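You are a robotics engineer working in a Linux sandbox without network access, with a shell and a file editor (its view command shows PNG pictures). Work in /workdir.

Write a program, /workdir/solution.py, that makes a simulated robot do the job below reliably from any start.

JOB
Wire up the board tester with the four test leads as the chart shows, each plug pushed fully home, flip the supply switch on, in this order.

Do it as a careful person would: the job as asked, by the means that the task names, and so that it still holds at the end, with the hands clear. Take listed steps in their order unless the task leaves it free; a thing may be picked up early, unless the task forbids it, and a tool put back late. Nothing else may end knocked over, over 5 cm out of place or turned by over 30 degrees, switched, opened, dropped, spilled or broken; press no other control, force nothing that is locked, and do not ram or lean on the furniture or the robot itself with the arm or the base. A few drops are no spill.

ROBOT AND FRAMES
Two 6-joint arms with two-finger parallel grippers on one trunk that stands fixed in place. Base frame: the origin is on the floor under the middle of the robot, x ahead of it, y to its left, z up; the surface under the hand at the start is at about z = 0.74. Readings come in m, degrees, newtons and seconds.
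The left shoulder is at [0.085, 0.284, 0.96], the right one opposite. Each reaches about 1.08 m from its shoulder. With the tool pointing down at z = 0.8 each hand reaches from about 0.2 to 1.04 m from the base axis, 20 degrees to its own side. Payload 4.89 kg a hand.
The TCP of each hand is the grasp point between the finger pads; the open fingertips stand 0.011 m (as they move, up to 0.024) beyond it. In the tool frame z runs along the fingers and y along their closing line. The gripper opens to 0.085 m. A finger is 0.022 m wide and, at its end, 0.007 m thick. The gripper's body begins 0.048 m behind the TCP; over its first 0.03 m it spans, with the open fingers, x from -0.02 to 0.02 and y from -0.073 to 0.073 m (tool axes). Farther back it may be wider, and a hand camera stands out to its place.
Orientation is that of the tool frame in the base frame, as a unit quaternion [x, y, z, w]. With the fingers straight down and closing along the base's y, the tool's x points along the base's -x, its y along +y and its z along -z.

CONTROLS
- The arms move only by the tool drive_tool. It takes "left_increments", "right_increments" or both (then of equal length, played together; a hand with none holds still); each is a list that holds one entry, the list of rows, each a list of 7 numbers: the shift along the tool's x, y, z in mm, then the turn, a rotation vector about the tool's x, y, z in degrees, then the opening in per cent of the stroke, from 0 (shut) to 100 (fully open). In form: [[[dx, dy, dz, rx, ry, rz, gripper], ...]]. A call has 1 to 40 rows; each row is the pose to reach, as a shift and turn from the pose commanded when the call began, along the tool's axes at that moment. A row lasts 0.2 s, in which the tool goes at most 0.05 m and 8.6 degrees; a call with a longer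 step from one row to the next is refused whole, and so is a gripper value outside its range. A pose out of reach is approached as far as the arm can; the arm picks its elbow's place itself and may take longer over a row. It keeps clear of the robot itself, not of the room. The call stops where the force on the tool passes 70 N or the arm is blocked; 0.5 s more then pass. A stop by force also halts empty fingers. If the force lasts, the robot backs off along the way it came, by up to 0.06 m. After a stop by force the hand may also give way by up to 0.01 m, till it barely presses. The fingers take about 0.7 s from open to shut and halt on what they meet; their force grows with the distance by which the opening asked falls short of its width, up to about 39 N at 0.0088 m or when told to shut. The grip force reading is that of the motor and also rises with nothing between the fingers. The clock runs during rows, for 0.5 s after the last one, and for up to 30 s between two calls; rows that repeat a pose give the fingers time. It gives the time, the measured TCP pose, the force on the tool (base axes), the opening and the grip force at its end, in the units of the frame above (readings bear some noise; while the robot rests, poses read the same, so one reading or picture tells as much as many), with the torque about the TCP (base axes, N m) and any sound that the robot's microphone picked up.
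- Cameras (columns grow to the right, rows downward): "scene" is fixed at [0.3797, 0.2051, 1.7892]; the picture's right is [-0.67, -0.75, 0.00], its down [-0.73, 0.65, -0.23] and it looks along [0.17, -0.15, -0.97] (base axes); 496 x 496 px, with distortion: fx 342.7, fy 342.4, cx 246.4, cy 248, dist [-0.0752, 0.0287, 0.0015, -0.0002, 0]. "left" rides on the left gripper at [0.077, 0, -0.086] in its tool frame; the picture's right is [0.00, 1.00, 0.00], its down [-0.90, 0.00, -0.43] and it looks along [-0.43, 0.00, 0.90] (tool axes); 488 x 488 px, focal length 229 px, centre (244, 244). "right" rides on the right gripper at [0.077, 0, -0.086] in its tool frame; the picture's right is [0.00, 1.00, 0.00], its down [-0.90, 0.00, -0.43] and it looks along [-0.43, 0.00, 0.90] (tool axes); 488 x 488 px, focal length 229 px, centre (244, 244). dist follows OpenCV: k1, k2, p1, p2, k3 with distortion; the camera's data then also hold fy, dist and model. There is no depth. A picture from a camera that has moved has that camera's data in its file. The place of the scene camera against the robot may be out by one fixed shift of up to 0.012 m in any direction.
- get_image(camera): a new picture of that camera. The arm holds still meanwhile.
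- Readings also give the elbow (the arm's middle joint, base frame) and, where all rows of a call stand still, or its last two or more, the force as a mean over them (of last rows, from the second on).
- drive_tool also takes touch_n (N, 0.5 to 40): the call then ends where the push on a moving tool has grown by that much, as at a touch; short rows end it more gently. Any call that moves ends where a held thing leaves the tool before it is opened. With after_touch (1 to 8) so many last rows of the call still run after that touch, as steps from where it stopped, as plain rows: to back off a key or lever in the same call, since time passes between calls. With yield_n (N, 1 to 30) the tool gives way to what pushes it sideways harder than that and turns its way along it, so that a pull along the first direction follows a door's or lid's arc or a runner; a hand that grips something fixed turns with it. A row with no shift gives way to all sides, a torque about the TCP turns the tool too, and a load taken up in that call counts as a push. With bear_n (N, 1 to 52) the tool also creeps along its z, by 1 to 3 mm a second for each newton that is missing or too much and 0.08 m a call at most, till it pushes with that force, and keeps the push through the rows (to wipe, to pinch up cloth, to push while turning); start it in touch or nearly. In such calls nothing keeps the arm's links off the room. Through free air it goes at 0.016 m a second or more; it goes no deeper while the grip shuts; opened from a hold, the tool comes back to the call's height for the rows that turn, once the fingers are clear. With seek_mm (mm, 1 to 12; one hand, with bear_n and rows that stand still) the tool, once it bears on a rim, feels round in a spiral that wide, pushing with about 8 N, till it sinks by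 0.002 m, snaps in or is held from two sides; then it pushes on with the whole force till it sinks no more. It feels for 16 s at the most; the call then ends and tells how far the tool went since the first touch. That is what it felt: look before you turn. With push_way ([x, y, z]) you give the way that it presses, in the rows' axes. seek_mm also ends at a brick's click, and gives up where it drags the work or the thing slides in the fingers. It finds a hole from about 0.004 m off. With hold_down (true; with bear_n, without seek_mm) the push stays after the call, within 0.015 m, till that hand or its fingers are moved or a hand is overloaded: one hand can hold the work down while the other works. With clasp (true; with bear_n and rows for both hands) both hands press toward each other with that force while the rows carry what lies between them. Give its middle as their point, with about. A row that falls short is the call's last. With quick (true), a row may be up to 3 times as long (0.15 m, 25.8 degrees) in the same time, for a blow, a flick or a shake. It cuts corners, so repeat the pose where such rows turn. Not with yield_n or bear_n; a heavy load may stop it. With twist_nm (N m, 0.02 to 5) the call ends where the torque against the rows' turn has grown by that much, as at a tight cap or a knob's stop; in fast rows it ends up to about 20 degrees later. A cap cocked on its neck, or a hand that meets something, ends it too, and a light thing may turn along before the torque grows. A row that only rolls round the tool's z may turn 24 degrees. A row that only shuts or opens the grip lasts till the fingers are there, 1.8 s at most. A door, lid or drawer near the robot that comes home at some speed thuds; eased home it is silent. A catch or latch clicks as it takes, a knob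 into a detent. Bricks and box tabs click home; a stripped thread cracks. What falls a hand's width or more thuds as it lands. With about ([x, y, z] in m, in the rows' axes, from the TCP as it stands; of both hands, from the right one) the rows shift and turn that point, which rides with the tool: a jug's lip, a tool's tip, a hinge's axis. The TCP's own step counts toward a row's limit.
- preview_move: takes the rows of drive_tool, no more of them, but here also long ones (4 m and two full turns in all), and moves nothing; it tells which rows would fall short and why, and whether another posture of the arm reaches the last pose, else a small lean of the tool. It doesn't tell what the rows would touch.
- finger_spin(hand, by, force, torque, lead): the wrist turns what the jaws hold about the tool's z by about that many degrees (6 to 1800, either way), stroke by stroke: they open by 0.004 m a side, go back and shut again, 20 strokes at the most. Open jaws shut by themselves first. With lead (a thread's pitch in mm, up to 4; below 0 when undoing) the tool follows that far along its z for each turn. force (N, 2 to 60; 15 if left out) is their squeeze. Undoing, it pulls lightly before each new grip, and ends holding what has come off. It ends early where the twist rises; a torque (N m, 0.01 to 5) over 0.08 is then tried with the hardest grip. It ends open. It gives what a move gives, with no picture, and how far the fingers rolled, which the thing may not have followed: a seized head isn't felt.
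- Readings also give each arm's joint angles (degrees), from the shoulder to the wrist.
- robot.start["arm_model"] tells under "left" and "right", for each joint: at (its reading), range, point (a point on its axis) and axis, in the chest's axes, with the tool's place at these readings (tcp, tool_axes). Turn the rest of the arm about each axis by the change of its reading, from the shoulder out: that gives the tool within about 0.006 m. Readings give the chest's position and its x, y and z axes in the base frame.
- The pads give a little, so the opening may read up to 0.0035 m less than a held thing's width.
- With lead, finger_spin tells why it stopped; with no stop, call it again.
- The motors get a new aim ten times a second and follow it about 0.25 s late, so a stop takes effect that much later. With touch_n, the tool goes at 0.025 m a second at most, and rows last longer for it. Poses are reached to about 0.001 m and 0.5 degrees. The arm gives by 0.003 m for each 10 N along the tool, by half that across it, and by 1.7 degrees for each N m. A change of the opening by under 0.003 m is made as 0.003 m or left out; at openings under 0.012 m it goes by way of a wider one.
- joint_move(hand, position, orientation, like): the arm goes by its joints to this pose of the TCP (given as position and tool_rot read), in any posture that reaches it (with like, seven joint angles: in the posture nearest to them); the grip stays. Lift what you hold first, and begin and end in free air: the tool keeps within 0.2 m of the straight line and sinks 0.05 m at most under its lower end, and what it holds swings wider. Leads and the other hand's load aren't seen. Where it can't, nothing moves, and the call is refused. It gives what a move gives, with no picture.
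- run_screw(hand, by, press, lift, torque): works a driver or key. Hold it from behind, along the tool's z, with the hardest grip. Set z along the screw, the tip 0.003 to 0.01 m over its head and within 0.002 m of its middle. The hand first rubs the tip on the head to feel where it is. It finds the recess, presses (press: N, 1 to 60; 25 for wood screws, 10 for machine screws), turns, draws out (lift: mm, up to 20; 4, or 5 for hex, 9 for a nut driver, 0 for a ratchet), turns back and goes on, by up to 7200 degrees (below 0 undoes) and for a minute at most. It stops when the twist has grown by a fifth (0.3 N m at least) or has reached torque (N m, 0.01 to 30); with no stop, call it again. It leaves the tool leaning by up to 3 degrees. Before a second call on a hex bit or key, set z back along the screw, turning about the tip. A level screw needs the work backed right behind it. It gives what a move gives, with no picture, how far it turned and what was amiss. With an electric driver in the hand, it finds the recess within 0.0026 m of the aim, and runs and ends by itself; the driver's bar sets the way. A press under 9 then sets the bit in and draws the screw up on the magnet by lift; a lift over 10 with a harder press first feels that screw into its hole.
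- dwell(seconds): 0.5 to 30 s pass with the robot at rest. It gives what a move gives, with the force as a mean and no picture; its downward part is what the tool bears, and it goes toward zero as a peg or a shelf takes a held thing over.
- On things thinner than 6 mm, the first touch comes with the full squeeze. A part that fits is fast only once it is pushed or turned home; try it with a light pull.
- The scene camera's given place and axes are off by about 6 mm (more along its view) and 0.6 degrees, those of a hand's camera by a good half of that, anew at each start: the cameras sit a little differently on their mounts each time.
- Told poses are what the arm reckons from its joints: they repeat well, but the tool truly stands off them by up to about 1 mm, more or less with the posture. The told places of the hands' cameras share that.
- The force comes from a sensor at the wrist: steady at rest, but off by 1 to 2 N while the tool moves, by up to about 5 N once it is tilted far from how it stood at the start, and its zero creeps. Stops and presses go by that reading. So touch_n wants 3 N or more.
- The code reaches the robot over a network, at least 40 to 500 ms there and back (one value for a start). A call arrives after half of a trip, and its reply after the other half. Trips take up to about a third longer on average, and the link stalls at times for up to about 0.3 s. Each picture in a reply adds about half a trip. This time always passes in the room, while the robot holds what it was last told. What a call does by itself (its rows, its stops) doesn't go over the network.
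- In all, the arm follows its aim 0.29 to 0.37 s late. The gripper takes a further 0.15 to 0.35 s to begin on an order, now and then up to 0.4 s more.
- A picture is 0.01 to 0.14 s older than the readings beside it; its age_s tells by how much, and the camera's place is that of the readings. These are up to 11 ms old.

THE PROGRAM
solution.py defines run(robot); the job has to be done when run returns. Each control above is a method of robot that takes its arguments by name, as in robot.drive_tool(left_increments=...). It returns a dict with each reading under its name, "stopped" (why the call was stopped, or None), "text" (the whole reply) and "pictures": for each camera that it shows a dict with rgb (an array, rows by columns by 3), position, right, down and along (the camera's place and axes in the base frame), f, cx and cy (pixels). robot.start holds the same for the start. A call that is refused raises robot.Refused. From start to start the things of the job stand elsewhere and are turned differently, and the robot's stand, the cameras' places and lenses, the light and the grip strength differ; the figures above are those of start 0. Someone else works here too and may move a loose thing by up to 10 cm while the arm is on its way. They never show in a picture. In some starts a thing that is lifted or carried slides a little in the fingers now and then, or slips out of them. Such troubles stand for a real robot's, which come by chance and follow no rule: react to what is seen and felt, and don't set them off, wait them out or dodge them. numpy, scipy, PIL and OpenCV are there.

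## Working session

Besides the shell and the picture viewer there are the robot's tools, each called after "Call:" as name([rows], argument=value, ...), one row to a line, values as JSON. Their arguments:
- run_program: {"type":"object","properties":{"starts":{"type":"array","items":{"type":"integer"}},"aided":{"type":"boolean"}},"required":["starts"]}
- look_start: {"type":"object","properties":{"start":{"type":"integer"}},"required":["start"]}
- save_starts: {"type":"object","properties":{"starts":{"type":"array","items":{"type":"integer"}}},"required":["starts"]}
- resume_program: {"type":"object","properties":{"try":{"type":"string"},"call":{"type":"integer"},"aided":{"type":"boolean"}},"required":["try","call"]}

Start 0 reads:
time_s: 0.0
left_position: [0.5659, 0.375, 1.1461]
left_tool_rot: [0.0, 1.0, 0.0, 0.0]
left_ft_force: [0.0, 0.0, 0.0]
left_torque: [0.0, 0.0, 0.0]
left_grip_width: 0.0852
left_finger_force: 0.1
left_joint angles: [-10.2, -0.3, 0.0, 89.8, 89.5, 90.0, -10.3]
left_elbow: [0.059, 0.4128, 1.3851]
right_position: [0.5453, -0.1309, 1.1312]
right_tool_rot: [0.0, 1.0, 0.0, 0.0]
right_ft_force: [0.0, 0.0, 0.0]
right_torque: [0.0, 0.0, 0.0]
right_grip_width: 0.0852
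right_finger_force: 0.0
right_joint angles: [17.1, 7.7, 0.0, 83.5, 91.2, 90.0, 17.1]
right_elbow: [0.1121, -0.3967, 1.3808]
chest position: [0.0001, -0.0, 0.9602]
chest axes: [[1.0, 0.0, 0.0], [0.0, 1.0, 0.0], [0.0, 0.0, 1.0]]
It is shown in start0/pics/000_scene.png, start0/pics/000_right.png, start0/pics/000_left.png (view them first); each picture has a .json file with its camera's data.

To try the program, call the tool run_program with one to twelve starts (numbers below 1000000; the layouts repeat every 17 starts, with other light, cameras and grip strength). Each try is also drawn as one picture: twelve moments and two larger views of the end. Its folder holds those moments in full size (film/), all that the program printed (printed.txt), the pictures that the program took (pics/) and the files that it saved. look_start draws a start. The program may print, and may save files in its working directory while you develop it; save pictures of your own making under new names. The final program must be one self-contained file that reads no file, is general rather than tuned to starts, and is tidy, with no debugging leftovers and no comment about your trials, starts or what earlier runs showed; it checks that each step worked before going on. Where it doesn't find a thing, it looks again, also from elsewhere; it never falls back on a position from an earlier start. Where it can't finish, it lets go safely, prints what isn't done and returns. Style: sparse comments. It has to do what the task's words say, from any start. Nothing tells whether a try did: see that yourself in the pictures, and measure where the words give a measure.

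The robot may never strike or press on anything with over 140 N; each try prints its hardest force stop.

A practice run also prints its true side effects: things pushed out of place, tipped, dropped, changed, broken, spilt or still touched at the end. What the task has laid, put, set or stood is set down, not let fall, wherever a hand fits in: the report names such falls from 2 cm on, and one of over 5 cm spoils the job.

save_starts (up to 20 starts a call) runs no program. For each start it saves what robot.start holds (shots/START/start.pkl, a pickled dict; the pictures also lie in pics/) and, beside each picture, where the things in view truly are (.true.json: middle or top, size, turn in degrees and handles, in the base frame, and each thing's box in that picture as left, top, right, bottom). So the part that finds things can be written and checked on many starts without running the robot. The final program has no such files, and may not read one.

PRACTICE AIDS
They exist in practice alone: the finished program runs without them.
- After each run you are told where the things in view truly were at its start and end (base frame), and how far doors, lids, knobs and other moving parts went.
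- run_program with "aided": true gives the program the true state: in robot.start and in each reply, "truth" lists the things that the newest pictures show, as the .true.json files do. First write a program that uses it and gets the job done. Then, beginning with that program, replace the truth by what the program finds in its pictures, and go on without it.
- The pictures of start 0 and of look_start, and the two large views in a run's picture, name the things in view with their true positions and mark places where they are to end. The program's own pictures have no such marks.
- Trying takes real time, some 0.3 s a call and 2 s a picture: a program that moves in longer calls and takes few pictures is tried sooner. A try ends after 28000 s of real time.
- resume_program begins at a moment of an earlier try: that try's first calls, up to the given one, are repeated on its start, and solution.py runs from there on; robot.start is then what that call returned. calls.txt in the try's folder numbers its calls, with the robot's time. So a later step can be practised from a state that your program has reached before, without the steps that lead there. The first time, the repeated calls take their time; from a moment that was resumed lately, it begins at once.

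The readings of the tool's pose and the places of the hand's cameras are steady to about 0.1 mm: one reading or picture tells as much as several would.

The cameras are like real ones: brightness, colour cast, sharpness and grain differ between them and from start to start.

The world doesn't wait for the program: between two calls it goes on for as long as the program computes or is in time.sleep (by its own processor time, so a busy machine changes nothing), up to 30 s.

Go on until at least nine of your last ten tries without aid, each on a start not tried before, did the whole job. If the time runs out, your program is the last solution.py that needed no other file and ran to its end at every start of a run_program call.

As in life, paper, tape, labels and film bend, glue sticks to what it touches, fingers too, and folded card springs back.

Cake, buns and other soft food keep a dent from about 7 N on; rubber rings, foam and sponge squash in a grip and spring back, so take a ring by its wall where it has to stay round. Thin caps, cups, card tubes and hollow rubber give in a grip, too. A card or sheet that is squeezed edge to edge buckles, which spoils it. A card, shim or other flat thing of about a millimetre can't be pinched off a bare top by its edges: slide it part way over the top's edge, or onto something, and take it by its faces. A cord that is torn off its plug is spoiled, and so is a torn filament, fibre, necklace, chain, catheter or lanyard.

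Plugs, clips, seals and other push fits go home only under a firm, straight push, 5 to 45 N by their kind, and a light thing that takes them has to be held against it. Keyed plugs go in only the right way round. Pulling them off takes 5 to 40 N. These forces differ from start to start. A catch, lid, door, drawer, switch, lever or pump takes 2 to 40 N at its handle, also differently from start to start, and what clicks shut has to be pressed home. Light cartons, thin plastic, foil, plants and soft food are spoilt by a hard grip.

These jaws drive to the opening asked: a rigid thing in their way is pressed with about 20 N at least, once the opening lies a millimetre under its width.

```bash
cd /workdir; ls -laR . | head -60; cat start0/pics/*.json; nproc; free -g; python3 -c "import cv2, numpy, scipy; print(cv2.__version__, numpy.__version__, scipy.__version__)"
```

```text
.:
total 16
drwxr-xr-x  4 agent agent 4096 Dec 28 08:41 .
drwxr-xr-x 22 root  root  4096 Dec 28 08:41 ..
drwxr-xr-x  2 agent agent 4096 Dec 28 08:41 pics
drwxr-xr-x  3 agent agent 4096 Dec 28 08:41 start0

./pics:
total 8
drwxr-xr-x 2 agent agent 4096 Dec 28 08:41 .
drwxr-xr-x 4 agent agent 4096 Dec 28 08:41 ..

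./start0:
total 12
drwxr-xr-x 3 agent agent 4096 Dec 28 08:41 .
drwxr-xr-x 4 agent agent 4096 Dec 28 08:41 ..
drwxr-xr-x 2 agent agent 4096 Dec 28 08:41 pics

./start0/pics:
total 1064
drwxr-xr-x 2 agent agent   4096 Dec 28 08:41 .
drwxr-xr-x 3 agent agent   4096 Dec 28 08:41 ..
-rw-r--r-- 1 agent agent    193 Jan  1  1970 000_left.json
-rw-r--r-- 1 agent agent 310680 Jan  1  1970 000_left.png
-rw-r--r-- 1 agent agent    197 Jan  1  1970 000_right.json
-rw-r--r-- 1 agent agent 328857 Jan  1  1970 000_right.png
-rw-r--r-- 1 agent agent    278 Jan  1  1970 000_scene.json
-rw-r--r-- 1 agent agent 425773 Jan  1  1970 000_scene.png
{"position": [0.4893, 0.3759, 1.2316], "right": [-0.0003, 1.0, -0.0001], "down": [0.9026, 0.0004, 0.4304], "along": [0.4304, 0.0, -0.9026], "f": 229.3, "cx": 244.0, "cy": 244.0, "age_s": 0.029}{"position": [0.4686, -0.1305, 1.2178], "right": [-0.0003, 1.0, -0.0003], "down": [0.9026, 0.0003, 0.4304], "along": [0.4305, -0.0002, -0.9026], "f": 229.3, "cx": 244.0, "cy": 244.0, "age_s": 0.04}{"position": [0.3797, 0.2051, 1.7892], "right": [-0.6665, -0.7455, 0.0], "down": [-0.7254, 0.6486, -0.2303], "along": [0.1717, -0.1535, -0.9731], "f": 342.7, "cx": 246.4, "cy": 248.0, "fy": 342.4, "dist": [-0.0752, 0.0287, 0.0015, -0.0002, 0], "model": "radial", "age_s": 0.072}2
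               total        used        free      shared  buff/cache   available
Mem:               3           0           3           0           0           3
Swap:              0           0           0
4.12.0 2.3.5 1.16.1
```

View /workdir/start0/pics/000_scene.png

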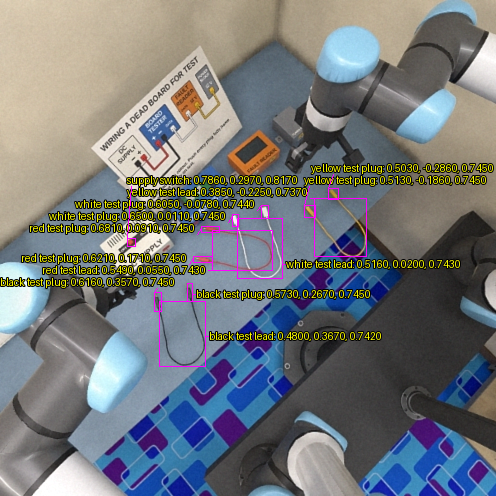

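View /workdir/start0/pics/000_right.png

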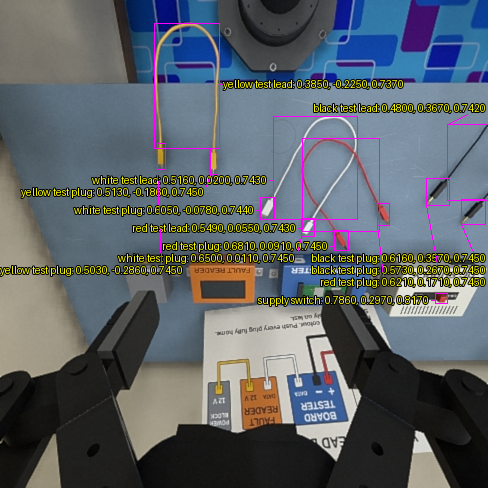

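View /workdir/start0/pics/000_left.png

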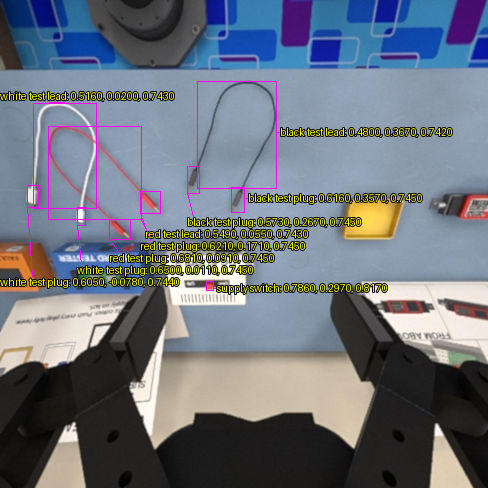

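Call:
save_starts(starts=[0,1,2,3,4,5,6,7,8,9,10,11,12,13,14,15,16])

```text
shots/0: start.pkl, pics/000_scene.true.json, pics/000_right.true.json, pics/000_left.true.json
shots/1: start.pkl, pics/000_scene.true.json, pics/000_right.true.json, pics/000_left.true.json
shots/2: start.pkl, pics/000_scene.true.json, pics/000_right.true.json, pics/000_left.true.json
shots/3: start.pkl, pics/000_scene.true.json, pics/000_right.true.json, pics/000_left.true.json
shots/4: start.pkl, pics/000_scene.true.json, pics/000_right.true.json, pics/000_left.true.json
shots/5: start.pkl, pics/000_scene.true.json, pics/000_right.true.json, pics/000_left.true.json
shots/6: start.pkl, pics/000_scene.true.json, pics/000_right.true.json, pics/000_left.true.json
shots/7: start.pkl, pics/000_scene.true.json, pics/000_right.true.json, pics/000_left.true.json
shots/8: start.pkl, pics/000_scene.true.json, pics/000_right.true.json, pics/000_left.true.json
shots/9: start.pkl, pics/000_scene.true.json, pics/000_right.true.json, pics/000_left.true.json
shots/10: start.pkl, pics/000_scene.true.json, pics/000_right.true.json, pics/000_left.true.json
shots/11: start.pkl, pics/000_scene.true.json, pics/000_right.true.json, pics/000_left.true.json
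shots/12: start.pkl, pics/000_scene.true.json, pics/000_right.true.json, pics/000_left.true.json
shots/13: start.pkl, pics/000_scene.true.json, pics/000_right.true.json, pics/000_left.true.json
shots/14: start.pkl, pics/000_scene.true.json, pics/000_right.true.json, pics/000_left.true.json
shots/15: start.pkl, pics/000_scene.true.json, pics/000_right.true.json, pics/000_left.true.json
shots/16: start.pkl, pics/000_scene.true.json, pics/000_right.true.json, pics/000_left.true.json
```

```bash
cd /workdir; ls shots/0 shots/0/pics; cat shots/0/pics/000_scene.true.json; echo; cat shots/0/pics/000_right.true.json; python3 -c "
import pickle
s=pickle.load(open('shots/0/start.pkl','rb'))
for k,v in s.items():
    if k=='pictures':
        for c,p in v.items(): print(c,{a:(b if a!='rgb' else b.shape) for a,b in p.items()})
    else: print(k,repr(v))
"; pip list 2>/dev/null
```

```text
shots/0:
pics
start.pkl

shots/0/pics:
000_left.json
000_left.png
000_left.true.json
000_right.json
000_right.png
000_right.true.json
000_scene.json
000_scene.png
000_scene.true.json
{"time_s": 0.0, "things": [{"name": "black test lead", "centre": [0.48, 0.367, 0.742], "corners": [[0.591, 0.368, 0.745], [0.434, 0.425, 0.742], [0.409, 0.357, 0.742], [0.548, 0.278, 0.745]], "top_z": 0.745, "box": [159, 301, 205, 366]}, {"name": "black test plug", "centre": [0.616, 0.357, 0.745], "size": [0.011, 0.011, 0.058], "yaw": -116.0, "tilt": 90, "foot_top_z": [0.74, 0.751], "box": [154, 292, 161, 311]}, {"name": "black test plug", "centre": [0.573, 0.267, 0.745], "size": [0.011, 0.011, 0.058], "yaw": -116.0, "tilt": 90, "foot_top_z": [0.74, 0.751], "box": [187, 283, 192, 301]}, {"name": "red test lead", "centre": [0.549, 0.055, 0.743], "corners": [[0.66, 0.075, 0.745], [0.599, 0.155, 0.745], [0.475, 0.037, 0.744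], [0.521, -0.012, 0.742]], "top_z": 0.745, "box": [212, 230, 272, 270]}, {"name": "red test plug", "centre": [0.621, 0.171, 0.745], "size": [0.011, 0.011, 0.058], "yaw": -54.0, "tilt": 90, "foot_top_z": [0.74, 0.751], "box": [193, 256, 212, 262]}, {"name": "red test plug", "centre": [0.681, 0.091, 0.745], "size": [0.011, 0.011, 0.058], "yaw": -53.0, "tilt": 90, "foot_top_z": [0.74, 0.751], "box": [201, 226, 219, 232]}, {"name": "white test lead", "centre": [0.516, 0.02, 0.743], "corners": [[0.632, 0.019, 0.745], [0.474, 0.081, 0.742], [0.442, 0.01, 0.742], [0.585, -0.069, 0.744]], "top_z": 0.745, "box": [237, 218, 282, 278]}, {"name": "white test plug", "centre": [0.65, 0.011, 0.745], "size": [0.013, 0.008, 0.042], "yaw": -113.0, "tilt": 88, "foot_top_z": [0.74, 0.749], "box": [232, 214, 238, 226]}, {"name": "white test plug", "centre": [0.605, -0.078, 0.744], "size": [0.016, 0.009, 0.049], "yaw": -116.0, "tilt": 90, "foot_top_z": [0.74, 0.749], "box": [261, 205, 268, 218]}, {"name": "yellow test lead", "centre": [0.385, -0.225, 0.737], "corners": [[0.491, -0.184, 0.745], [0.32, -0.184, 0.727], [0.313, -0.248, 0.726], [0.482, -0.284, 0.745]], "top_z": 0.745, "box": [314, 198, 366, 256]}, {"name": "yellow test plug", "centre": [0.513, -0.186, 0.745], "size": [0.011, 0.011, 0.048], "yaw": -95.0, "tilt": 90, "foot_top_z": [0.74, 0.751], "box": [304, 205, 315, 217]}, {"name": "yellow test plug", "centre": [0.503, -0.286, 0.745], "size": [0.011, 0.011, 0.048], "yaw": -95.0, "tilt": 90, "foot_top_z": [0.74, 0.751], "box": [328, 188, 338, 199]}, {"name": "supply switch", "centre": [0.786, 0.297, 0.817], "handles": [[0.786, 0.297, 0.819]], "moves": "slides", "axis": [0.0, -1.0, 0.0], "now": 0.0, "shut_open": [0.0, 0.014], "box": [127, 238, 135, 246]}]}
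{"time_s": 0.0, "things": [{"name": "black test lead", "centre": [0.48, 0.367, 0.742], "corners": [[0.591, 0.368, 0.745], [0.434, 0.425, 0.742], [0.409, 0.357, 0.742], [0.548, 0.278, 0.745]], "top_z": 0.745, "box": [447, 124, 488, 200]}, {"name": "black test plug", "centre": [0.616, 0.357, 0.745], "size": [0.011, 0.011, 0.058], "yaw": -116.0, "tilt": 90, "foot_top_z": [0.74, 0.751], "box": [461, 199, 485, 224]}, {"name": "black test plug", "centre": [0.573, 0.267, 0.745], "size": [0.011, 0.011, 0.058], "yaw": -116.0, "tilt": 90, "foot_top_z": [0.74, 0.751], "box": [426, 178, 449, 205]}, {"name": "red test lead", "centre": [0.549, 0.055, 0.743], "corners": [[0.66, 0.075, 0.745], [0.599, 0.155, 0.745], [0.475, 0.037, 0.744], [0.521, -0.012, 0.742]], "top_z": 0.745, "box": [302, 138, 379, 231]}, {"name": "red test plug", "centre": [0.621, 0.171, 0.745], "size": [0.011, 0.011, 0.058], "yaw": -54.0, "tilt": 90, "foot_top_z": [0.74, 0.751], "box": [377, 203, 389, 225]}, {"name": "red test plug", "centre": [0.681, 0.091, 0.745], "size": [0.011, 0.011, 0.058], "yaw": -53.0, "tilt": 90, "foot_top_z": [0.74, 0.751], "box": [334, 230, 348, 250]}, {"name": "white test lead", "centre": [0.516, 0.02, 0.743], "corners": [[0.632, 0.019, 0.745], [0.474, 0.081, 0.742], [0.442, 0.01, 0.742], [0.585, -0.069, 0.744]], "top_z": 0.745, "box": [273, 116, 357, 219]}, {"name": "white test plug", "centre": [0.65, 0.011, 0.745], "size": [0.013, 0.008, 0.042], "yaw": -113.0, "tilt": 88, "foot_top_z": [0.74, 0.749], "box": [301, 218, 314, 236]}, {"name": "white test plug", "centre": [0.605, -0.078, 0.744], "size": [0.016, 0.009, 0.049], "yaw": -116.0, "tilt": 90, "foot_top_z": [0.74, 0.749], "box": [260, 197, 274, 219]}, {"name": "yellow test lead", "centre": [0.385, -0.225, 0.737], "corners": [[0.491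, -0.184, 0.745], [0.32, -0.184, 0.727], [0.313, -0.248, 0.726], [0.482, -0.284, 0.745]], "top_z": 0.745, "box": [154, 23, 219, 148]}, {"name": "yellow test plug", "centre": [0.513, -0.186, 0.745], "size": [0.011, 0.011, 0.048], "yaw": -95.0, "tilt": 90, "foot_top_z": [0.74, 0.751], "box": [210, 148, 217, 174]}, {"name": "yellow test plug", "centre": [0.503, -0.286, 0.745], "size": [0.011, 0.011, 0.048], "yaw": -95.0, "tilt": 90, "foot_top_z": [0.74, 0.751], "box": [157, 143, 165, 169]}, {"name": "supply switch", "centre": [0.786, 0.297, 0.817], "handles": [[0.786, 0.297, 0.819]], "moves": "slides", "axis": [0.0, -1.0, 0.0], "now": 0.0, "shut_open": [0.0, 0.014], "box": [435, 293, 447, 303]}]}stopped None
text 'time_s: 0.0\nleft_position: [0.5659, 0.375, 1.1461]\nleft_tool_rot: [0.0, 1.0, 0.0, 0.0]\nleft_ft_force: [0.0, 0.0, 0.0]\nleft_torque: [0.0, 0.0, 0.0]\nleft_grip_width: 0.0852\nleft_finger_force: 0.1\nleft_joint angles: [-10.2, -0.3, 0.0, 89.8, 89.5, 90.0, -10.3]\nleft_elbow: [0.059, 0.4128, 1.3851]\nright_position: [0.5453, -0.1309, 1.1312]\nright_tool_rot: [0.0, 1.0, 0.0, 0.0]\nright_ft_force: [0.0, 0.0, 0.0]\nright_torque: [0.0, 0.0, 0.0]\nright_grip_width: 0.0852\nright_finger_force: 0.0\nright_joint angles: [17.1, 7.7, 0.0, 83.5, 91.2, 90.0, 17.1]\nright_elbow: [0.1121, -0.3967, 1.3808]\nchest position: [0.0001, -0.0, 0.9602]\nchest axes: [[1.0, 0.0, 0.0], [0.0, 1.0, 0.0], [0.0, 0.0, 1.0]]'
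time_s 0.0
left_position [0.5659, 0.375, 1.1461]
left_tool_rot [0.0, 1.0, 0.0, 0.0]
left_ft_force [0.0, 0.0, 0.0]
left_torque [0.0, 0.0, 0.0]
left_grip_width 0.0852
left_finger_force 0.1
left_joint angles [-10.2, -0.3, 0.0, 89.8, 89.5, 90.0, -10.3]
left_elbow [0.059, 0.4128, 1.3851]
right_position [0.5453, -0.1309, 1.1312]
right_tool_rot [0.0, 1.0, 0.0, 0.0]
right_ft_force [0.0, 0.0, 0.0]
right_torque [0.0, 0.0, 0.0]
right_grip_width 0.0852
right_finger_force 0.0
right_joint angles [17.1, 7.7, 0.0, 83.5, 91.2, 90.0, 17.1]
right_elbow [0.1121, -0.3967, 1.3808]
chest position [0.0001, -0.0, 0.9602]
chest axes [[1.0, 0.0, 0.0], [0.0, 1.0, 0.0], [0.0, 0.0, 1.0]]
scene {'position': array([0.3797, 0.2051, 1.7892]), 'right': array([-0.6665, -0.7455,  0.    ]), 'down': array([-0.7254,  0.6486, -0.2303]), 'along': array([ 0.1717, -0.1535, -0.9731]), 'f': 342.7, 'cx': 246.4, 'cy': 248.0, 'fy': 342.4, 'dist': array([-0.0752,  0.0287,  0.0015, -0.0002,  0.    ]), 'model': 'radial', 'age_s': 0.072, 'rgb': (496, 496, 3)}
right {'position': array([ 0.4686, -0.1305,  1.2178]), 'right': array([-3.e-04,  1.e+00, -3.e-04]), 'down': array([9.026e-01, 3.000e-04, 4.304e-01]), 'along': array([ 4.305e-01, -2.000e-04, -9.026e-01]), 'f': 229.3, 'cx': 244.0, 'cy': 244.0, 'age_s': 0.04, 'rgb': (488, 488, 3)}
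left {'position': array([0.4893, 0.3759, 1.2316]), 'right': array([-3.e-04,  1.e+00, -1.e-04]), 'down': array([9.026e-01, 4.000e-04, 4.304e-01]), 'along': array([ 0.4304,  0.    , -0.9026]), 'f': 229.3, 'cx': 244.0, 'cy': 244.0, 'age_s': 0.029, 'rgb': (488, 488, 3)}
arm_model {'left': {'at': [-10.24, -0.28, 0.0, 89.83, 89.54, 89.99, -10.25], 'range': [[-170.0, 170.0], [-95.0, 112.0], [0.0, 0.0], [2.0, 164.0], [-66.0, 273.0], [-170.0, 170.0], [-175.0, 175.0]], 'point': [[0.06, 0.42, 0.0], [0.0845, 0.2842, 0.0], [0.0845, 0.2842, 0.0], [0.0592, 0.4127, 0.425], [0.4449, 0.4824, 0.4281], [0.4675, 0.3574, 0.4281], [0.5659, 0.3752, 0.3281]], 'axis': [[0.0, 0.0, -1.0], [-0.1777, 0.9841, 0.0], [0.0, 0.0, 0.0], [-0.1777, 0.9841, 0.0], [0.1777, -0.9841, 0.0], [0.9841, 0.1777, 0.0], [0.0, 0.0002, 1.0]], 'slides': [False, False, False, False, False, False, False], 'tcp': [0.5659, 0.3751, 0.1861], 'tool_axes': [[-1.0, 0.0003, 0.0], [0.0003, 1.0, -0.0002], [0.0, -0.0002, -1.0]]}, 'right': {'at': [17.08, 7.67, 0.0, 83.5, 91.17, 90.02, 17.11], 'range': [[-170.0, 170.0], [-95.0, 112.0], [0.0, 0.0], [2.0, 164.0], [-66.0, 273.0], [-170.0, 170.0], [-175.0, 175.0]], 'point': [[0.06, -0.42, 0.0], [0.0195, -0.2881, 0.0], [0.0195, -0.2881, 0.0], [0.1122, -0.3966, 0.4212], [0.4868, -0.2815, 0.4132], [0.4495, -0.1601, 0.4132], [0.5451, -0.1308, 0.3132]], 'axis': [[0.0, 0.0, 1.0], [-0.2937, 0.9559, 0.0], [0.0, 0.0, 0.0], [-0.2937, 0.9559, 0.0], [0.2937, -0.9559, 0.0], [-0.9559, -0.2937, 0.0001], [0.0, -0.0003, -1.0]], 'slides': [False, False, False, False, False, False, False], 'tcp': [0.5451, -0.1308, 0.1711], 'tool_axes': [[-1.0, 0.0005, 0.0], [0.0005, 1.0, -0.0003], [0.0, -0.0003, -1.0]]}}
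```

```bash
cd /workdir; mkdir -p v; cat > mont.py <<'E'
import sys, cv2, numpy as np
def mont(files, out, cols=3, scale=1.0, labels=True):
    ims=[]
    for f in files:
        im=cv2.imread(f) if isinstance(f,str) else f
        if scale!=1: im=cv2.resize(im,None,fx=scale,fy=scale,interpolation=cv2.INTER_CUBIC)
        im=im.copy()
        if labels and isinstance(f,str): cv2.putText(im,f[-28:],(3,14),0,0.45,(0,255,255),1)
        ims.append(im)
    h=max(i.shape[0] for i in ims); w=max(i.shape[1] for i in ims)
    rows=(len(ims)+cols-1)//cols
    M=np.zeros((rows*h,cols*w,3),np.uint8)
    for k,i in enumerate(ims): M[k//cols*h:k//cols*h+i.shape[0],k%cols*w:k%cols*w+i.shape[1]]=i
    cv2.imwrite(out,M)
if __name__=='__main__':
    mont(sys.argv[4:],sys.argv[1],int(sys.argv[2]),float(sys.argv[3]))
E
python3 mont.py v/a.png 3 1 shots/{0,1,2,3,4,5,6,7,8}/pics/000_scene.png; python3 mont.py v/b.png 3 1 shots/{9,10,11,12,13,14,15,16}/pics/000_scene.png;  python3 mont.py v/c.png 3 1 shots/{0,1,2,3,4,5,6,7,8}/pics/000_right.png
```

```text
(no output)
```

View /workdir/v/a.png

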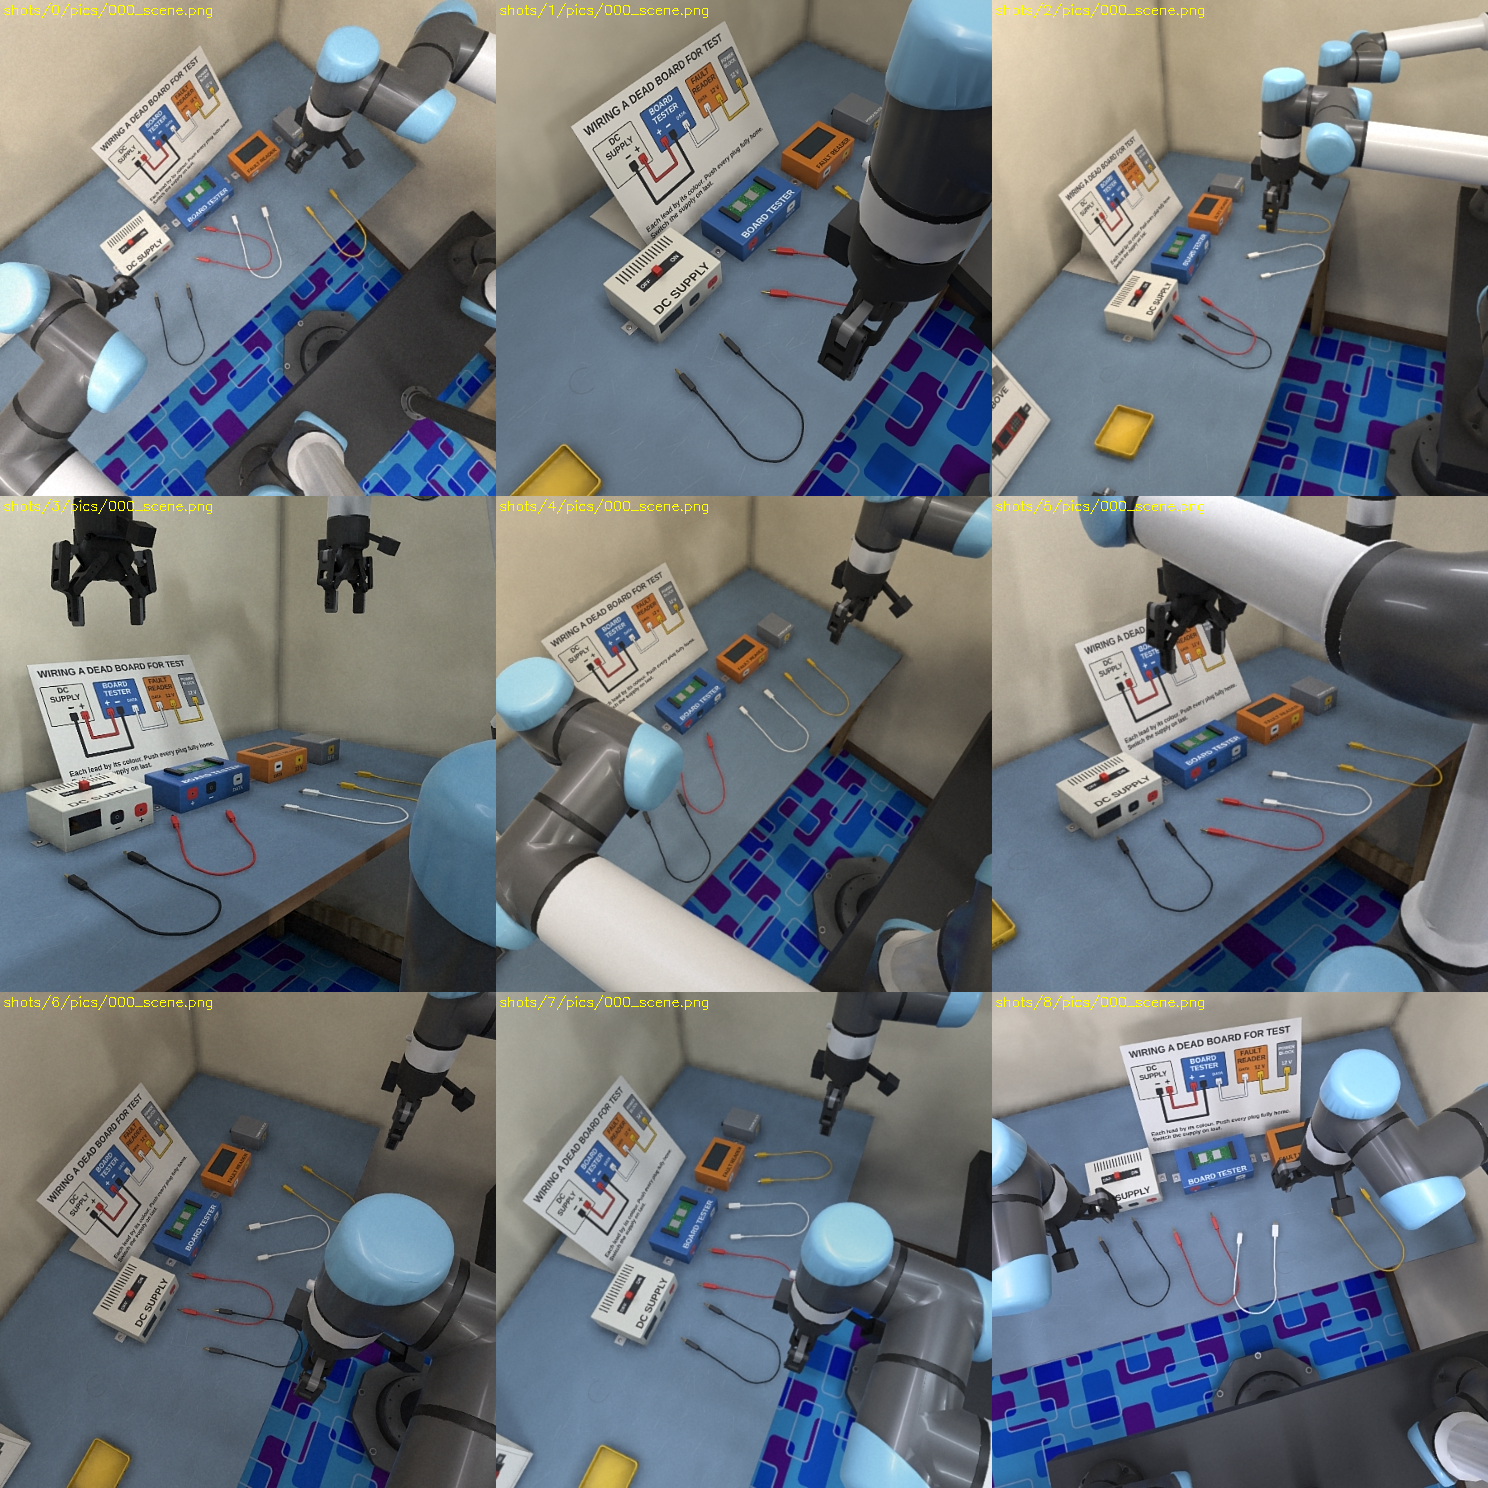

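View /workdir/v/b.png

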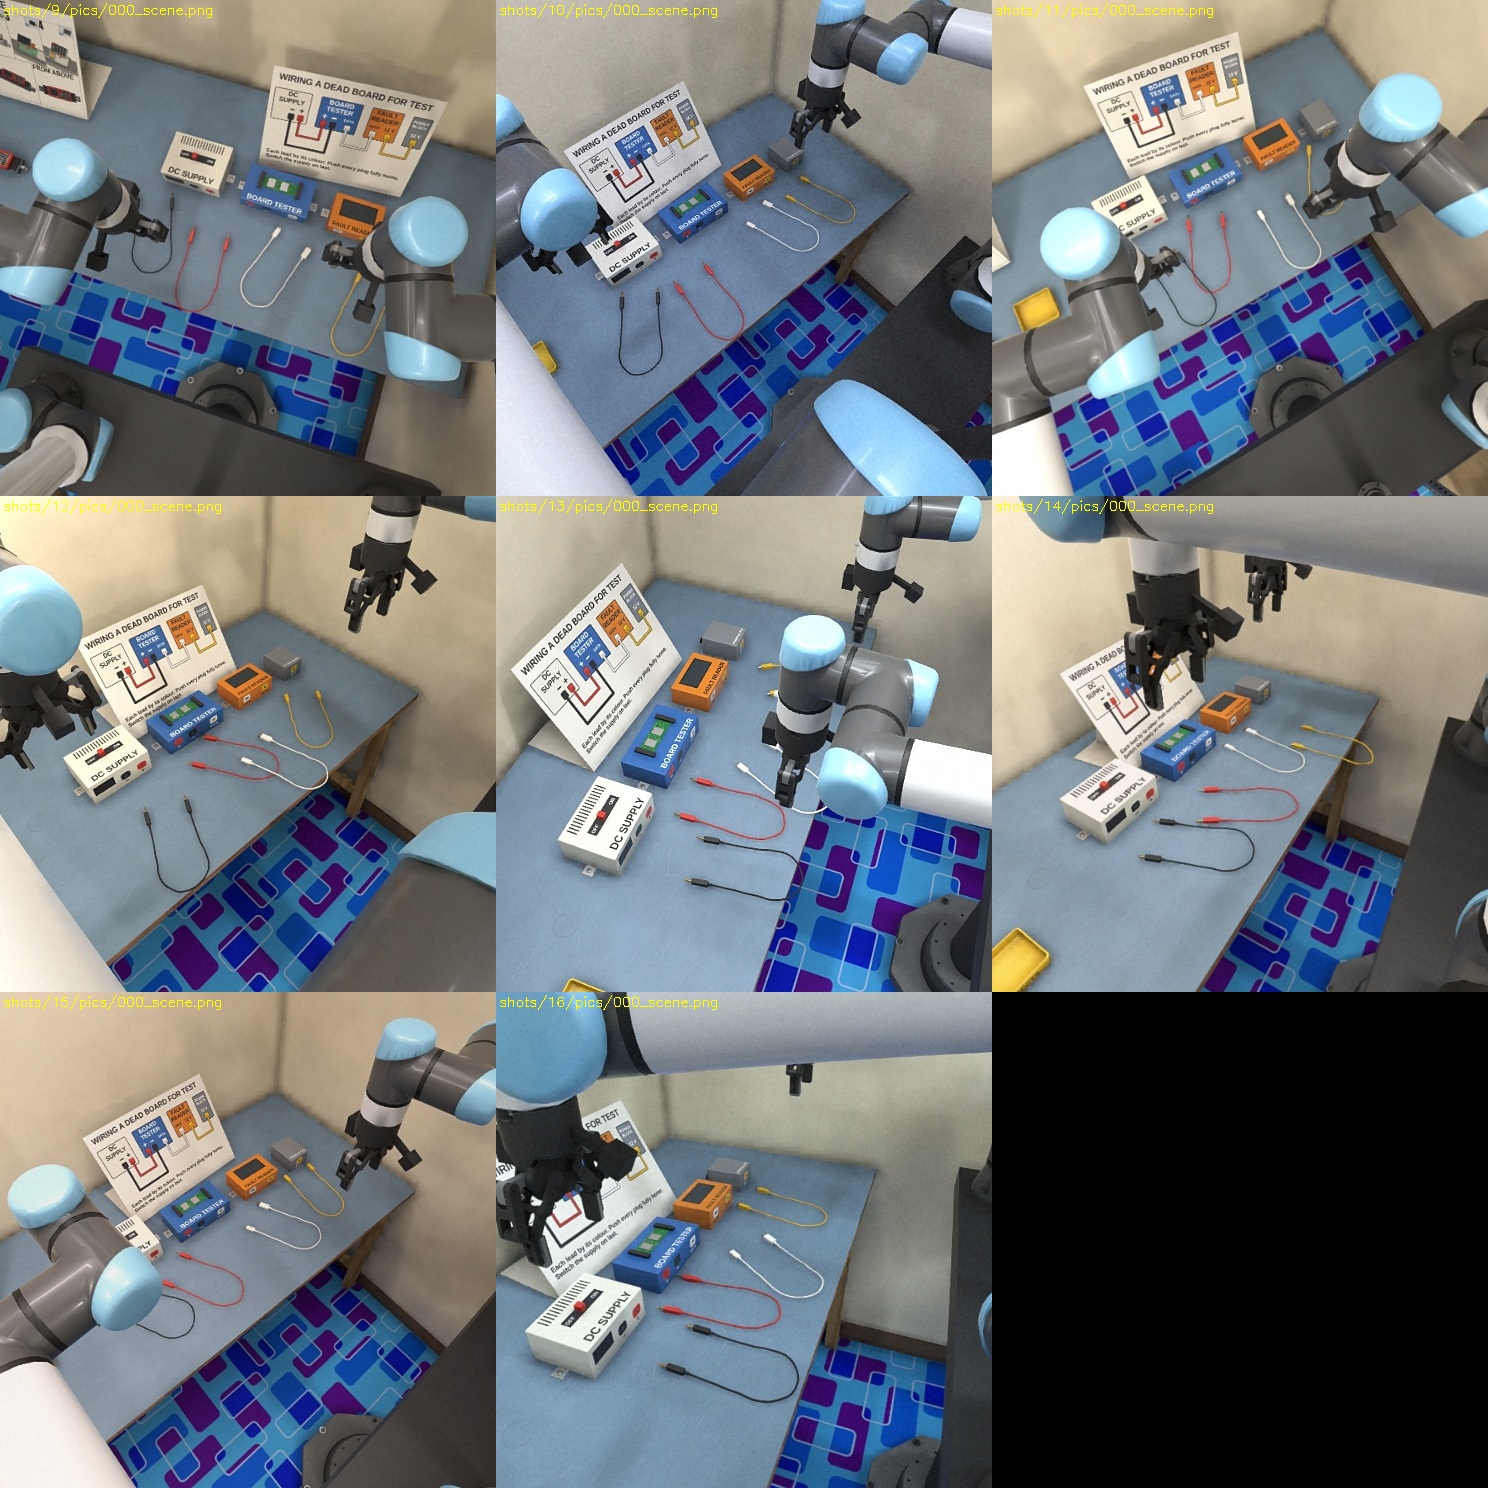

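```bash
cd /workdir; python3 -c "
import json,pickle
for s in range(17):
    T={}
    for c in ['scene','left','right']:
        for t in json.load(open(f'shots/{s}/pics/000_{c}.true.json'))['things']:
            T[(t['name'],tuple(t['centre']))]=t
    st=pickle.load(open(f'shots/{s}/start.pkl','rb'))
    print('---',s,st['left_position'],st['right_position'],st['left_tool_rot'],st['chest position'], st['pictures']['left']['f'],st['pictures']['right']['f'], st['pictures']['left'].get('dist'), st['pictures']['left']['rgb'].shape, st['pictures']['left']['position']-st['left_position'], st['pictures']['left']['along'])
    for k in sorted(T):
        t=T[k]
        if 'lead' in t['name']: continue
        print('  ',t['name'][:10],t['centre'],t.get('size',[0,0,0])[2],t.get('yaw'),t.get('tilt'),t.get('axis',''),end=';')
    print()
"; python3 -c "
import cv2
im=cv2.imread('shots/3/pics/000_scene.png')[140:450,0:420]
cv2.imwrite('v/a.png',cv2.resize(im,None,fx=3.4,fy=3.4,interpolation=cv2.INTER_CUBIC))"
```

```text
--- 0 [0.5659, 0.375, 1.1461] [0.5453, -0.1309, 1.1312] [0.0, 1.0, 0.0, 0.0] [0.0001, -0.0, 0.9602] 229.3 229.3 None (488, 488, 3) [-0.0766  0.0009  0.0855] [ 0.4304  0.     -0.9026]
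   black test [0.573, 0.267, 0.745] 0.058 -116.0 90 ;   black test [0.616, 0.357, 0.745] 0.058 -116.0 90 ;   red test p [0.621, 0.171, 0.745] 0.058 -54.0 90 ;   red test p [0.681, 0.091, 0.745] 0.058 -53.0 90 ;   supply swi [0.786, 0.297, 0.817] 0 None None [0.0, -1.0, 0.0];   white test [0.605, -0.078, 0.744] 0.049 -116.0 90 ;   white test [0.65, 0.011, 0.745] 0.042 -113.0 88 ;   yellow tes [0.503, -0.286, 0.745] 0.048 -95.0 90 ;   yellow tes [0.513, -0.186, 0.745] 0.048 -95.0 90 ;
--- 1 [0.5291, 0.364, 1.1732] [0.5295, -0.183, 1.1616] [0.0, 1.0, 0.0, 0.0] [0.0002, -0.0001, 0.9599] 229.3 229.3 None (488, 488, 3) [-0.0762  0.0006  0.0854] [ 0.4294  0.0011 -0.9031]
   black test [0.768, 0.296, 0.745] 0.058 -98.0 90 ;   black test [0.782, 0.395, 0.745] 0.058 -98.0 90 ;   red test p [0.771, 0.162, 0.745] 0.058 -58.0 90 ;   red test p [0.821, 0.076, 0.745] 0.058 -57.0 90 ;   supply swi [0.936, 0.297, 0.817] 0 None None [0.0, -1.0, 0.0];   white test [0.722, -0.156, 0.744] 0.049 -103.0 90 ;   white test [0.744, -0.056, 0.744] 0.042 -122.0 89 ;   yellow tes [0.812, -0.232, 0.745] 0.048 -99.0 90 ;   yellow tes [0.823, -0.132, 0.745] 0.048 -97.0 90 ;
--- 2 [0.5692, 0.3367, 1.1555] [0.5524, -0.0951, 1.0757] [0.0, 1.0, 0.0, 0.0] [-0.0001, -0.0001, 0.9599] 229.3 229.3 None (488, 488, 3) [-7.60e-02  1.00e-04  8.57e-02] [ 4.310e-01 -4.000e-04 -9.023e-01]
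   black test [0.757, 0.248, 0.745] 0.058 -109.0 90 ;   black test [0.788, 0.343, 0.745] 0.058 -108.0 90 ;   red test p [0.794, 0.195, 0.745] 0.058 -115.0 90 ;   red test p [0.836, 0.285, 0.745] 0.058 -115.0 90 ;   supply swi [0.936, 0.297, 0.817] 0 None None [0.0, -1.0, 0.0];   white test [0.67, 0.04, 0.744] 0.042 -51.0 90 ;   white test [0.732, -0.038, 0.744] 0.049 -51.0 90 ;   yellow tes [0.743, -0.186, 0.745] 0.048 -81.0 90 ;   yellow tes [0.759, -0.285, 0.745] 0.048 -81.0 90 ;
--- 3 [0.6398, 0.2723, 1.0947] [0.5383, -0.1556, 1.1149] [0.0, 1.0, -0.001, -0.001] [-0.0001, -0.0, 0.9602] 229.3 229.3 None (488, 488, 3) [-0.0766  0.0009  0.0857] [ 0.4292 -0.0021 -0.9032]
   black test [0.616, 0.364, 0.745] 0.058 -88.0 90 ;   black test [0.62, 0.264, 0.745] 0.058 -88.0 90 ;   red test p [0.636, 0.046, 0.745] 0.058 -122.0 90 ;   red test p [0.689, 0.131, 0.745] 0.058 -122.0 90 ;   supply swi [0.786, 0.247, 0.817] 0 None None [0.0, -1.0, 0.0];   white test [0.581, -0.066, 0.744] 0.042 -74.0 90 ;   white test [0.608, -0.162, 0.744] 0.049 -74.0 90 ;   yellow tes [0.575, -0.248, 0.745] 0.048 -80.0 90 ;   yellow tes [0.592, -0.347, 0.745] 0.048 -80.0 90 ;
--- 4 [0.6311, 0.4105, 1.0993] [0.5444, -0.1343, 1.138] [0.0, 1.0, -0.001, 0.0] [0.0001, 0.0001, 0.9599] 229.3 229.3 None (488, 488, 3) [-0.0767 -0.001   0.0855] [ 4.306e-01 -5.000e-04 -9.026e-01]
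   black test [0.676, 0.284, 0.745] 0.058 -110.0 90 ;   black test [0.71, 0.378, 0.745] 0.058 -110.0 90 ;   red test p [0.743, 0.106, 0.745] 0.058 -122.0 90 ;   red test p [0.796, 0.191, 0.745] 0.058 -122.0 90 ;   reject tra [0.756, 0.65, 0.751] 0.022 -90.0 0 ;   supply swi [0.886, 0.297, 0.817] 0 None None [0.0, -1.0, 0.0];   white test [0.722, -0.137, 0.744] 0.049 -99.0 90 ;   white test [0.739, -0.039, 0.744] 0.042 -99.0 90 ;   yellow tes [0.701, -0.33, 0.745] 0.048 -101.0 90 ;   yellow tes [0.72, -0.232, 0.745] 0.048 -101.0 90 ;
--- 5 [0.5101, 0.2332, 1.17] [0.462, -0.107, 1.1644] [0.001, 1.0, -0.001, 0.0] [-0.0, 0.0002, 0.9601] 229.3 229.3 None (488, 488, 3) [-0.0767 -0.0005  0.0859] [ 0.4296 -0.0025 -0.9031]
   black test [0.641, 0.2, 0.745] 0.058 -104.0 90 ;   black test [0.666, 0.297, 0.745] 0.058 -104.0 90 ;   red test p [0.571, 0.147, 0.745] 0.058 -61.0 90 ;   red test p [0.619, 0.059, 0.745] 0.058 -61.0 90 ;   supply swi [0.786, 0.247, 0.817] 0 None None [0.0, -1.0, 0.0];   white test [0.557, -0.002, 0.744] 0.042 -58.0 90 ;   white test [0.61, -0.087, 0.744] 0.049 -58.0 90 ;   yellow tes [0.521, -0.215, 0.745] 0.048 -67.0 90 ;   yellow tes [0.561, -0.306, 0.745] 0.048 -67.0 90 ;
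--- 6 [0.51, 0.2326, 1.1645] [0.5115, -0.2294, 1.1456] [0.001, 1.0, 0.0, 0.0] [-0.0, 0.0, 0.9602] 229.3 229.3 None (488, 488, 3) [-0.0775  0.0008  0.0857] [ 4.316e-01 -2.000e-04 -9.021e-01]
   black test [0.706, 0.218, 0.745] 0.058 -77.0 90 ;   black test [0.729, 0.121, 0.745] 0.058 -74.0 90 ;   red test p [0.81, 0.159, 0.745] 0.058 -77.0 90 ;   red test p [0.836, 0.062, 0.745] 0.058 -76.0 90 ;   supply swi [0.936, 0.197, 0.817] 0 None None [0.0, -1.0, 0.0];   white test [0.701, -0.06, 0.744] 0.042 -52.0 90 ;   white test [0.762, -0.139, 0.744] 0.049 -52.0 90 ;   yellow tes [0.699, -0.398, 0.745] 0.048 -106.0 90 ;   yellow tes [0.727, -0.301, 0.745] 0.048 -106.0 90 ;
--- 7 [0.4981, 0.2562, 1.0746] [0.5797, -0.1571, 1.1206] [0.0, 1.0, -0.001, 0.0] [0.0001, -0.0002, 0.9602] 229.3 229.3 None (488, 488, 3) [-0.0758  0.0004  0.0855] [ 0.4302 -0.0016 -0.9028]
   black test [0.707, 0.181, 0.745] 0.058 -98.0 90 ;   black test [0.721, 0.28, 0.745] 0.058 -98.0 90 ;   red test p [0.744, 0.131, 0.745] 0.058 -78.0 90 ;   red test p [0.765, 0.033, 0.745] 0.058 -78.0 90 ;   supply swi [0.886, 0.247, 0.817] 0 None None [0.0, -1.0, 0.0];   white test [0.735, -0.027, 0.744] 0.042 -64.0 90 ;   white test [0.778, -0.117, 0.744] 0.049 -64.0 90 ;   yellow tes [0.727, -0.233, 0.745] 0.048 -62.0 90 ;   yellow tes [0.774, -0.321, 0.745] 0.048 -62.0 90 ;
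--- 8 [0.5705, 0.2605, 1.1567] [0.5446, -0.1316, 1.1521] [-0.001, 1.0, 0.0, 0.0] [0.0001, 0.0, 0.9598] 229.3 229.3 None (488, 488, 3) [-0.0761 -0.0006  0.0855] [ 0.4311  0.0013 -0.9023]
   black test [0.638, 0.335, 0.745] 0.058 -74.0 90 ;   black test [0.666, 0.239, 0.745] 0.058 -74.0 90 ;   red test p [0.607, 0.143, 0.745] 0.058 -81.0 90 ;   red test p [0.622, 0.038, 0.745] 0.058 -84.0 90 ;   supply swi [0.786, 0.247, 0.817] 0 None None [0.0, -1.0, 0.0];   white test [0.558, -0.11, 0.744] 0.049 -108.0 90 ;   white test [0.561, -0.013, 0.744] 0.042 -112.0 90 ;   yellow tes [0.56, -0.278, 0.745] 0.048 -71.0 90 ;   yellow tes [0.592, -0.373, 0.745] 0.048 -71.0 90 ;
--- 9 [0.4922, 0.2687, 1.1324] [0.5427, -0.1406, 1.1529] [0.0, 1.0, 0.0, 0.0] [0.0, 0.0, 0.9601] 229.3 229.3 None (488, 488, 3) [-0.0762  0.0003  0.0859] [ 0.4302  0.0014 -0.9027]
   black test [0.63, 0.427, 0.745] 0.058 -73.0 90 ;   black test [0.66, 0.331, 0.745] 0.058 -73.0 90 ;   red test p [0.587, 0.244, 0.745] 0.058 -87.0 90 ;   red test p [0.593, 0.144, 0.745] 0.058 -87.0 90 ;   supply swi [0.786, 0.297, 0.817] 0 None None [0.0, -1.0, 0.0];   white test [0.636, -0.074, 0.744] 0.049 -107.0 90 ;   white test [0.666, 0.021, 0.744] 0.042 -107.0 90 ;   yellow tes [0.6, -0.329, 0.745] 0.048 -100.0 90 ;   yellow tes [0.617, -0.231, 0.745] 0.048 -100.0 90 ;
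--- 10 [0.5865, 0.3332, 1.1256] [0.5495, -0.2274, 1.0928] [0.0, 1.0, 0.0, 0.0] [-0.0, 0.0001, 0.9601] 229.3 229.3 None (488, 488, 3) [-0.0775 -0.0008  0.0856] [ 0.4298 -0.0025 -0.9029]
   black test [0.614, 0.242, 0.745] 0.058 -122.0 90 ;   black test [0.667, 0.327, 0.745] 0.058 -122.0 90 ;   red test p [0.593, 0.083, 0.745] 0.058 -93.0 90 ;   red test p [0.599, 0.183, 0.745] 0.058 -93.0 90 ;   supply swi [0.786, 0.247, 0.817] 0 None None [0.0, -1.0, 0.0];   white test [0.629, -0.114, 0.744] 0.042 -73.0 90 ;   white test [0.657, -0.21, 0.744] 0.049 -73.0 90 ;   yellow tes [0.625, -0.283, 0.745] 0.048 -74.0 90 ;   yellow tes [0.653, -0.379, 0.745] 0.048 -74.0 90 ;
--- 11 [0.5776, 0.1951, 1.1502] [0.5326, -0.1709, 1.1772] [0.0, 1.0, 0.0, 0.0] [-0.0, -0.0001, 0.9602] 229.3 229.3 None (488, 488, 3) [-0.0763  0.0004  0.0857] [ 0.431   0.002  -0.9024]
   black test [0.699, 0.127, 0.746] 0.058 -81.0 88 ;   black test [0.7, 0.216, 0.745] 0.058 -84.0 90 ;   red test p [0.734, -0.033, 0.745] 0.058 -112.0 90 ;   red test p [0.771, 0.06, 0.745] 0.058 -112.0 90 ;   supply swi [0.886, 0.197, 0.817] 0 None None [0.0, -1.0, 0.0];   white test [0.69, -0.238, 0.744] 0.049 -90.0 90 ;   white test [0.692, -0.138, 0.744] 0.042 -90.0 90 ;   yellow tes [0.75, -0.462, 0.745] 0.048 -121.0 90 ;   yellow tes [0.802, -0.377, 0.745] 0.048 -121.0 90 ;
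--- 12 [0.6149, 0.3109, 1.1573] [0.4991, -0.2552, 1.1702] [0.0, 1.0, 0.0, 0.0] [0.0001, 0.0001, 0.96] 229.3 229.3 None (488, 488, 3) [-0.0773 -0.0002  0.0857] [ 4.306e-01  5.000e-04 -9.026e-01]
   black test [0.657, 0.111, 0.745] 0.058 -113.0 90 ;   black test [0.696, 0.203, 0.745] 0.058 -113.0 90 ;   red test p [0.738, 0.017, 0.745] 0.058 -59.0 90 ;   red test p [0.791, -0.069, 0.745] 0.058 -59.0 90 ;   supply swi [0.886, 0.197, 0.817] 0 None None [0.0, -1.0, 0.0];   white test [0.659, -0.088, 0.744] 0.042 -72.0 90 ;   white test [0.682, -0.185, 0.744] 0.049 -75.0 90 ;   yellow tes [0.697, -0.43, 0.745] 0.048 -126.0 90 ;   yellow tes [0.756, -0.349, 0.745] 0.048 -126.0 90 ;
--- 13 [0.555, 0.2688, 1.0921] [0.5386, -0.1538, 1.0813] [0.0, 1.0, 0.0, 0.0] [-0.0, 0.0001, 0.96] 229.3 229.3 None (488, 488, 3) [-7.85e-02 -1.00e-04  8.51e-02] [ 4.309e-01 -3.000e-04 -9.024e-01]
   black test [0.711, 0.333, 0.745] 0.058 -82.0 90 ;   black test [0.726, 0.234, 0.745] 0.058 -82.0 90 ;   red test p [0.796, 0.199, 0.745] 0.058 -88.0 90 ;   red test p [0.799, 0.099, 0.745] 0.058 -88.0 90 ;   supply swi [0.936, 0.297, 0.817] 0 None None [0.0, -1.0, 0.0];   white test [0.685, -0.061, 0.744] 0.049 -114.0 90 ;   white test [0.726, 0.03, 0.744] 0.042 -114.0 90 ;   yellow tes [0.73, -0.226, 0.745] 0.048 -58.0 90 ;   yellow tes [0.783, -0.311, 0.745] 0.048 -58.0 90 ;
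--- 14 [0.5107, 0.2309, 1.1492] [0.6055, -0.2146, 1.1201] [0.0, 1.0, 0.0, 0.0] [0.0, -0.0002, 0.9601] 229.3 229.3 None (488, 488, 3) [-0.0765  0.0006  0.0856] [ 0.4303 -0.001  -0.9027]
   black test [0.609, 0.255, 0.745] 0.058 -67.0 90 ;   black test [0.648, 0.163, 0.745] 0.058 -67.0 90 ;   red test p [0.567, 0.108, 0.745] 0.058 -56.0 90 ;   red test p [0.623, 0.025, 0.745] 0.058 -56.0 90 ;   supply swi [0.786, 0.197, 0.817] 0 None None [0.0, -1.0, 0.0];   white test [0.663, -0.25, 0.744] 0.049 -97.0 90 ;   white test [0.676, -0.151, 0.744] 0.042 -97.0 90 ;   yellow tes [0.513, -0.253, 0.745] 0.048 -83.0 90 ;   yellow tes [0.525, -0.352, 0.745] 0.048 -83.0 90 ;
--- 15 [0.6094, 0.3334, 1.0914] [0.529, -0.1845, 1.1173] [0.0, 1.0, 0.0, 0.0] [0.0001, -0.0, 0.9601] 229.3 229.3 None (488, 488, 3) [-0.0774 -0.0002  0.0858] [ 4.316e-01  2.000e-04 -9.021e-01]
   black test [0.786, 0.363, 0.745] 0.058 -60.0 90 ;   black test [0.836, 0.276, 0.745] 0.058 -60.0 90 ;   red test p [0.778, 0.203, 0.745] 0.058 -63.0 90 ;   red test p [0.824, 0.114, 0.745] 0.058 -63.0 90 ;   supply swi [0.936, 0.247, 0.817] 0 None None [0.0, -1.0, 0.0];   white test [0.771, -0.098, 0.744] 0.042 -66.0 90 ;   white test [0.811, -0.189, 0.744] 0.049 -66.0 90 ;   yellow tes [0.837, -0.425, 0.745] 0.048 -97.0 90 ;   yellow tes [0.849, -0.326, 0.745] 0.048 -97.0 90 ;
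--- 16 [0.6232, 0.4405, 1.1054] [0.531, -0.1798, 1.0967] [0.0, 1.0, 0.0, 0.001] [-0.0001, -0.0, 0.9599] 229.3 229.3 None (488, 488, 3) [-0.0762  0.0002  0.0854] [ 0.4308 -0.0025 -0.9025]
   black test [0.598, 0.209, 0.745] 0.058 -91.0 90 ;   black test [0.601, 0.309, 0.745] 0.058 -91.0 90 ;   red test p [0.675, 0.182, 0.745] 0.058 -85.0 90 ;   red test p [0.683, 0.082, 0.745] 0.058 -85.0 90 ;   reject tra [0.656, 0.65, 0.751] 0.022 -90.0 0 ;   supply swi [0.786, 0.297, 0.817] 0 None None [0.0, -1.0, 0.0];   white test [0.57, -0.115, 0.744] 0.049 -122.0 90 ;   white test [0.624, -0.031, 0.744] 0.042 -122.0 90 ;   yellow tes [0.661, -0.328, 0.745] 0.048 -100.0 90 ;   yellow tes [0.678, -0.229, 0.745] 0.048 -100.0 90 ;
```

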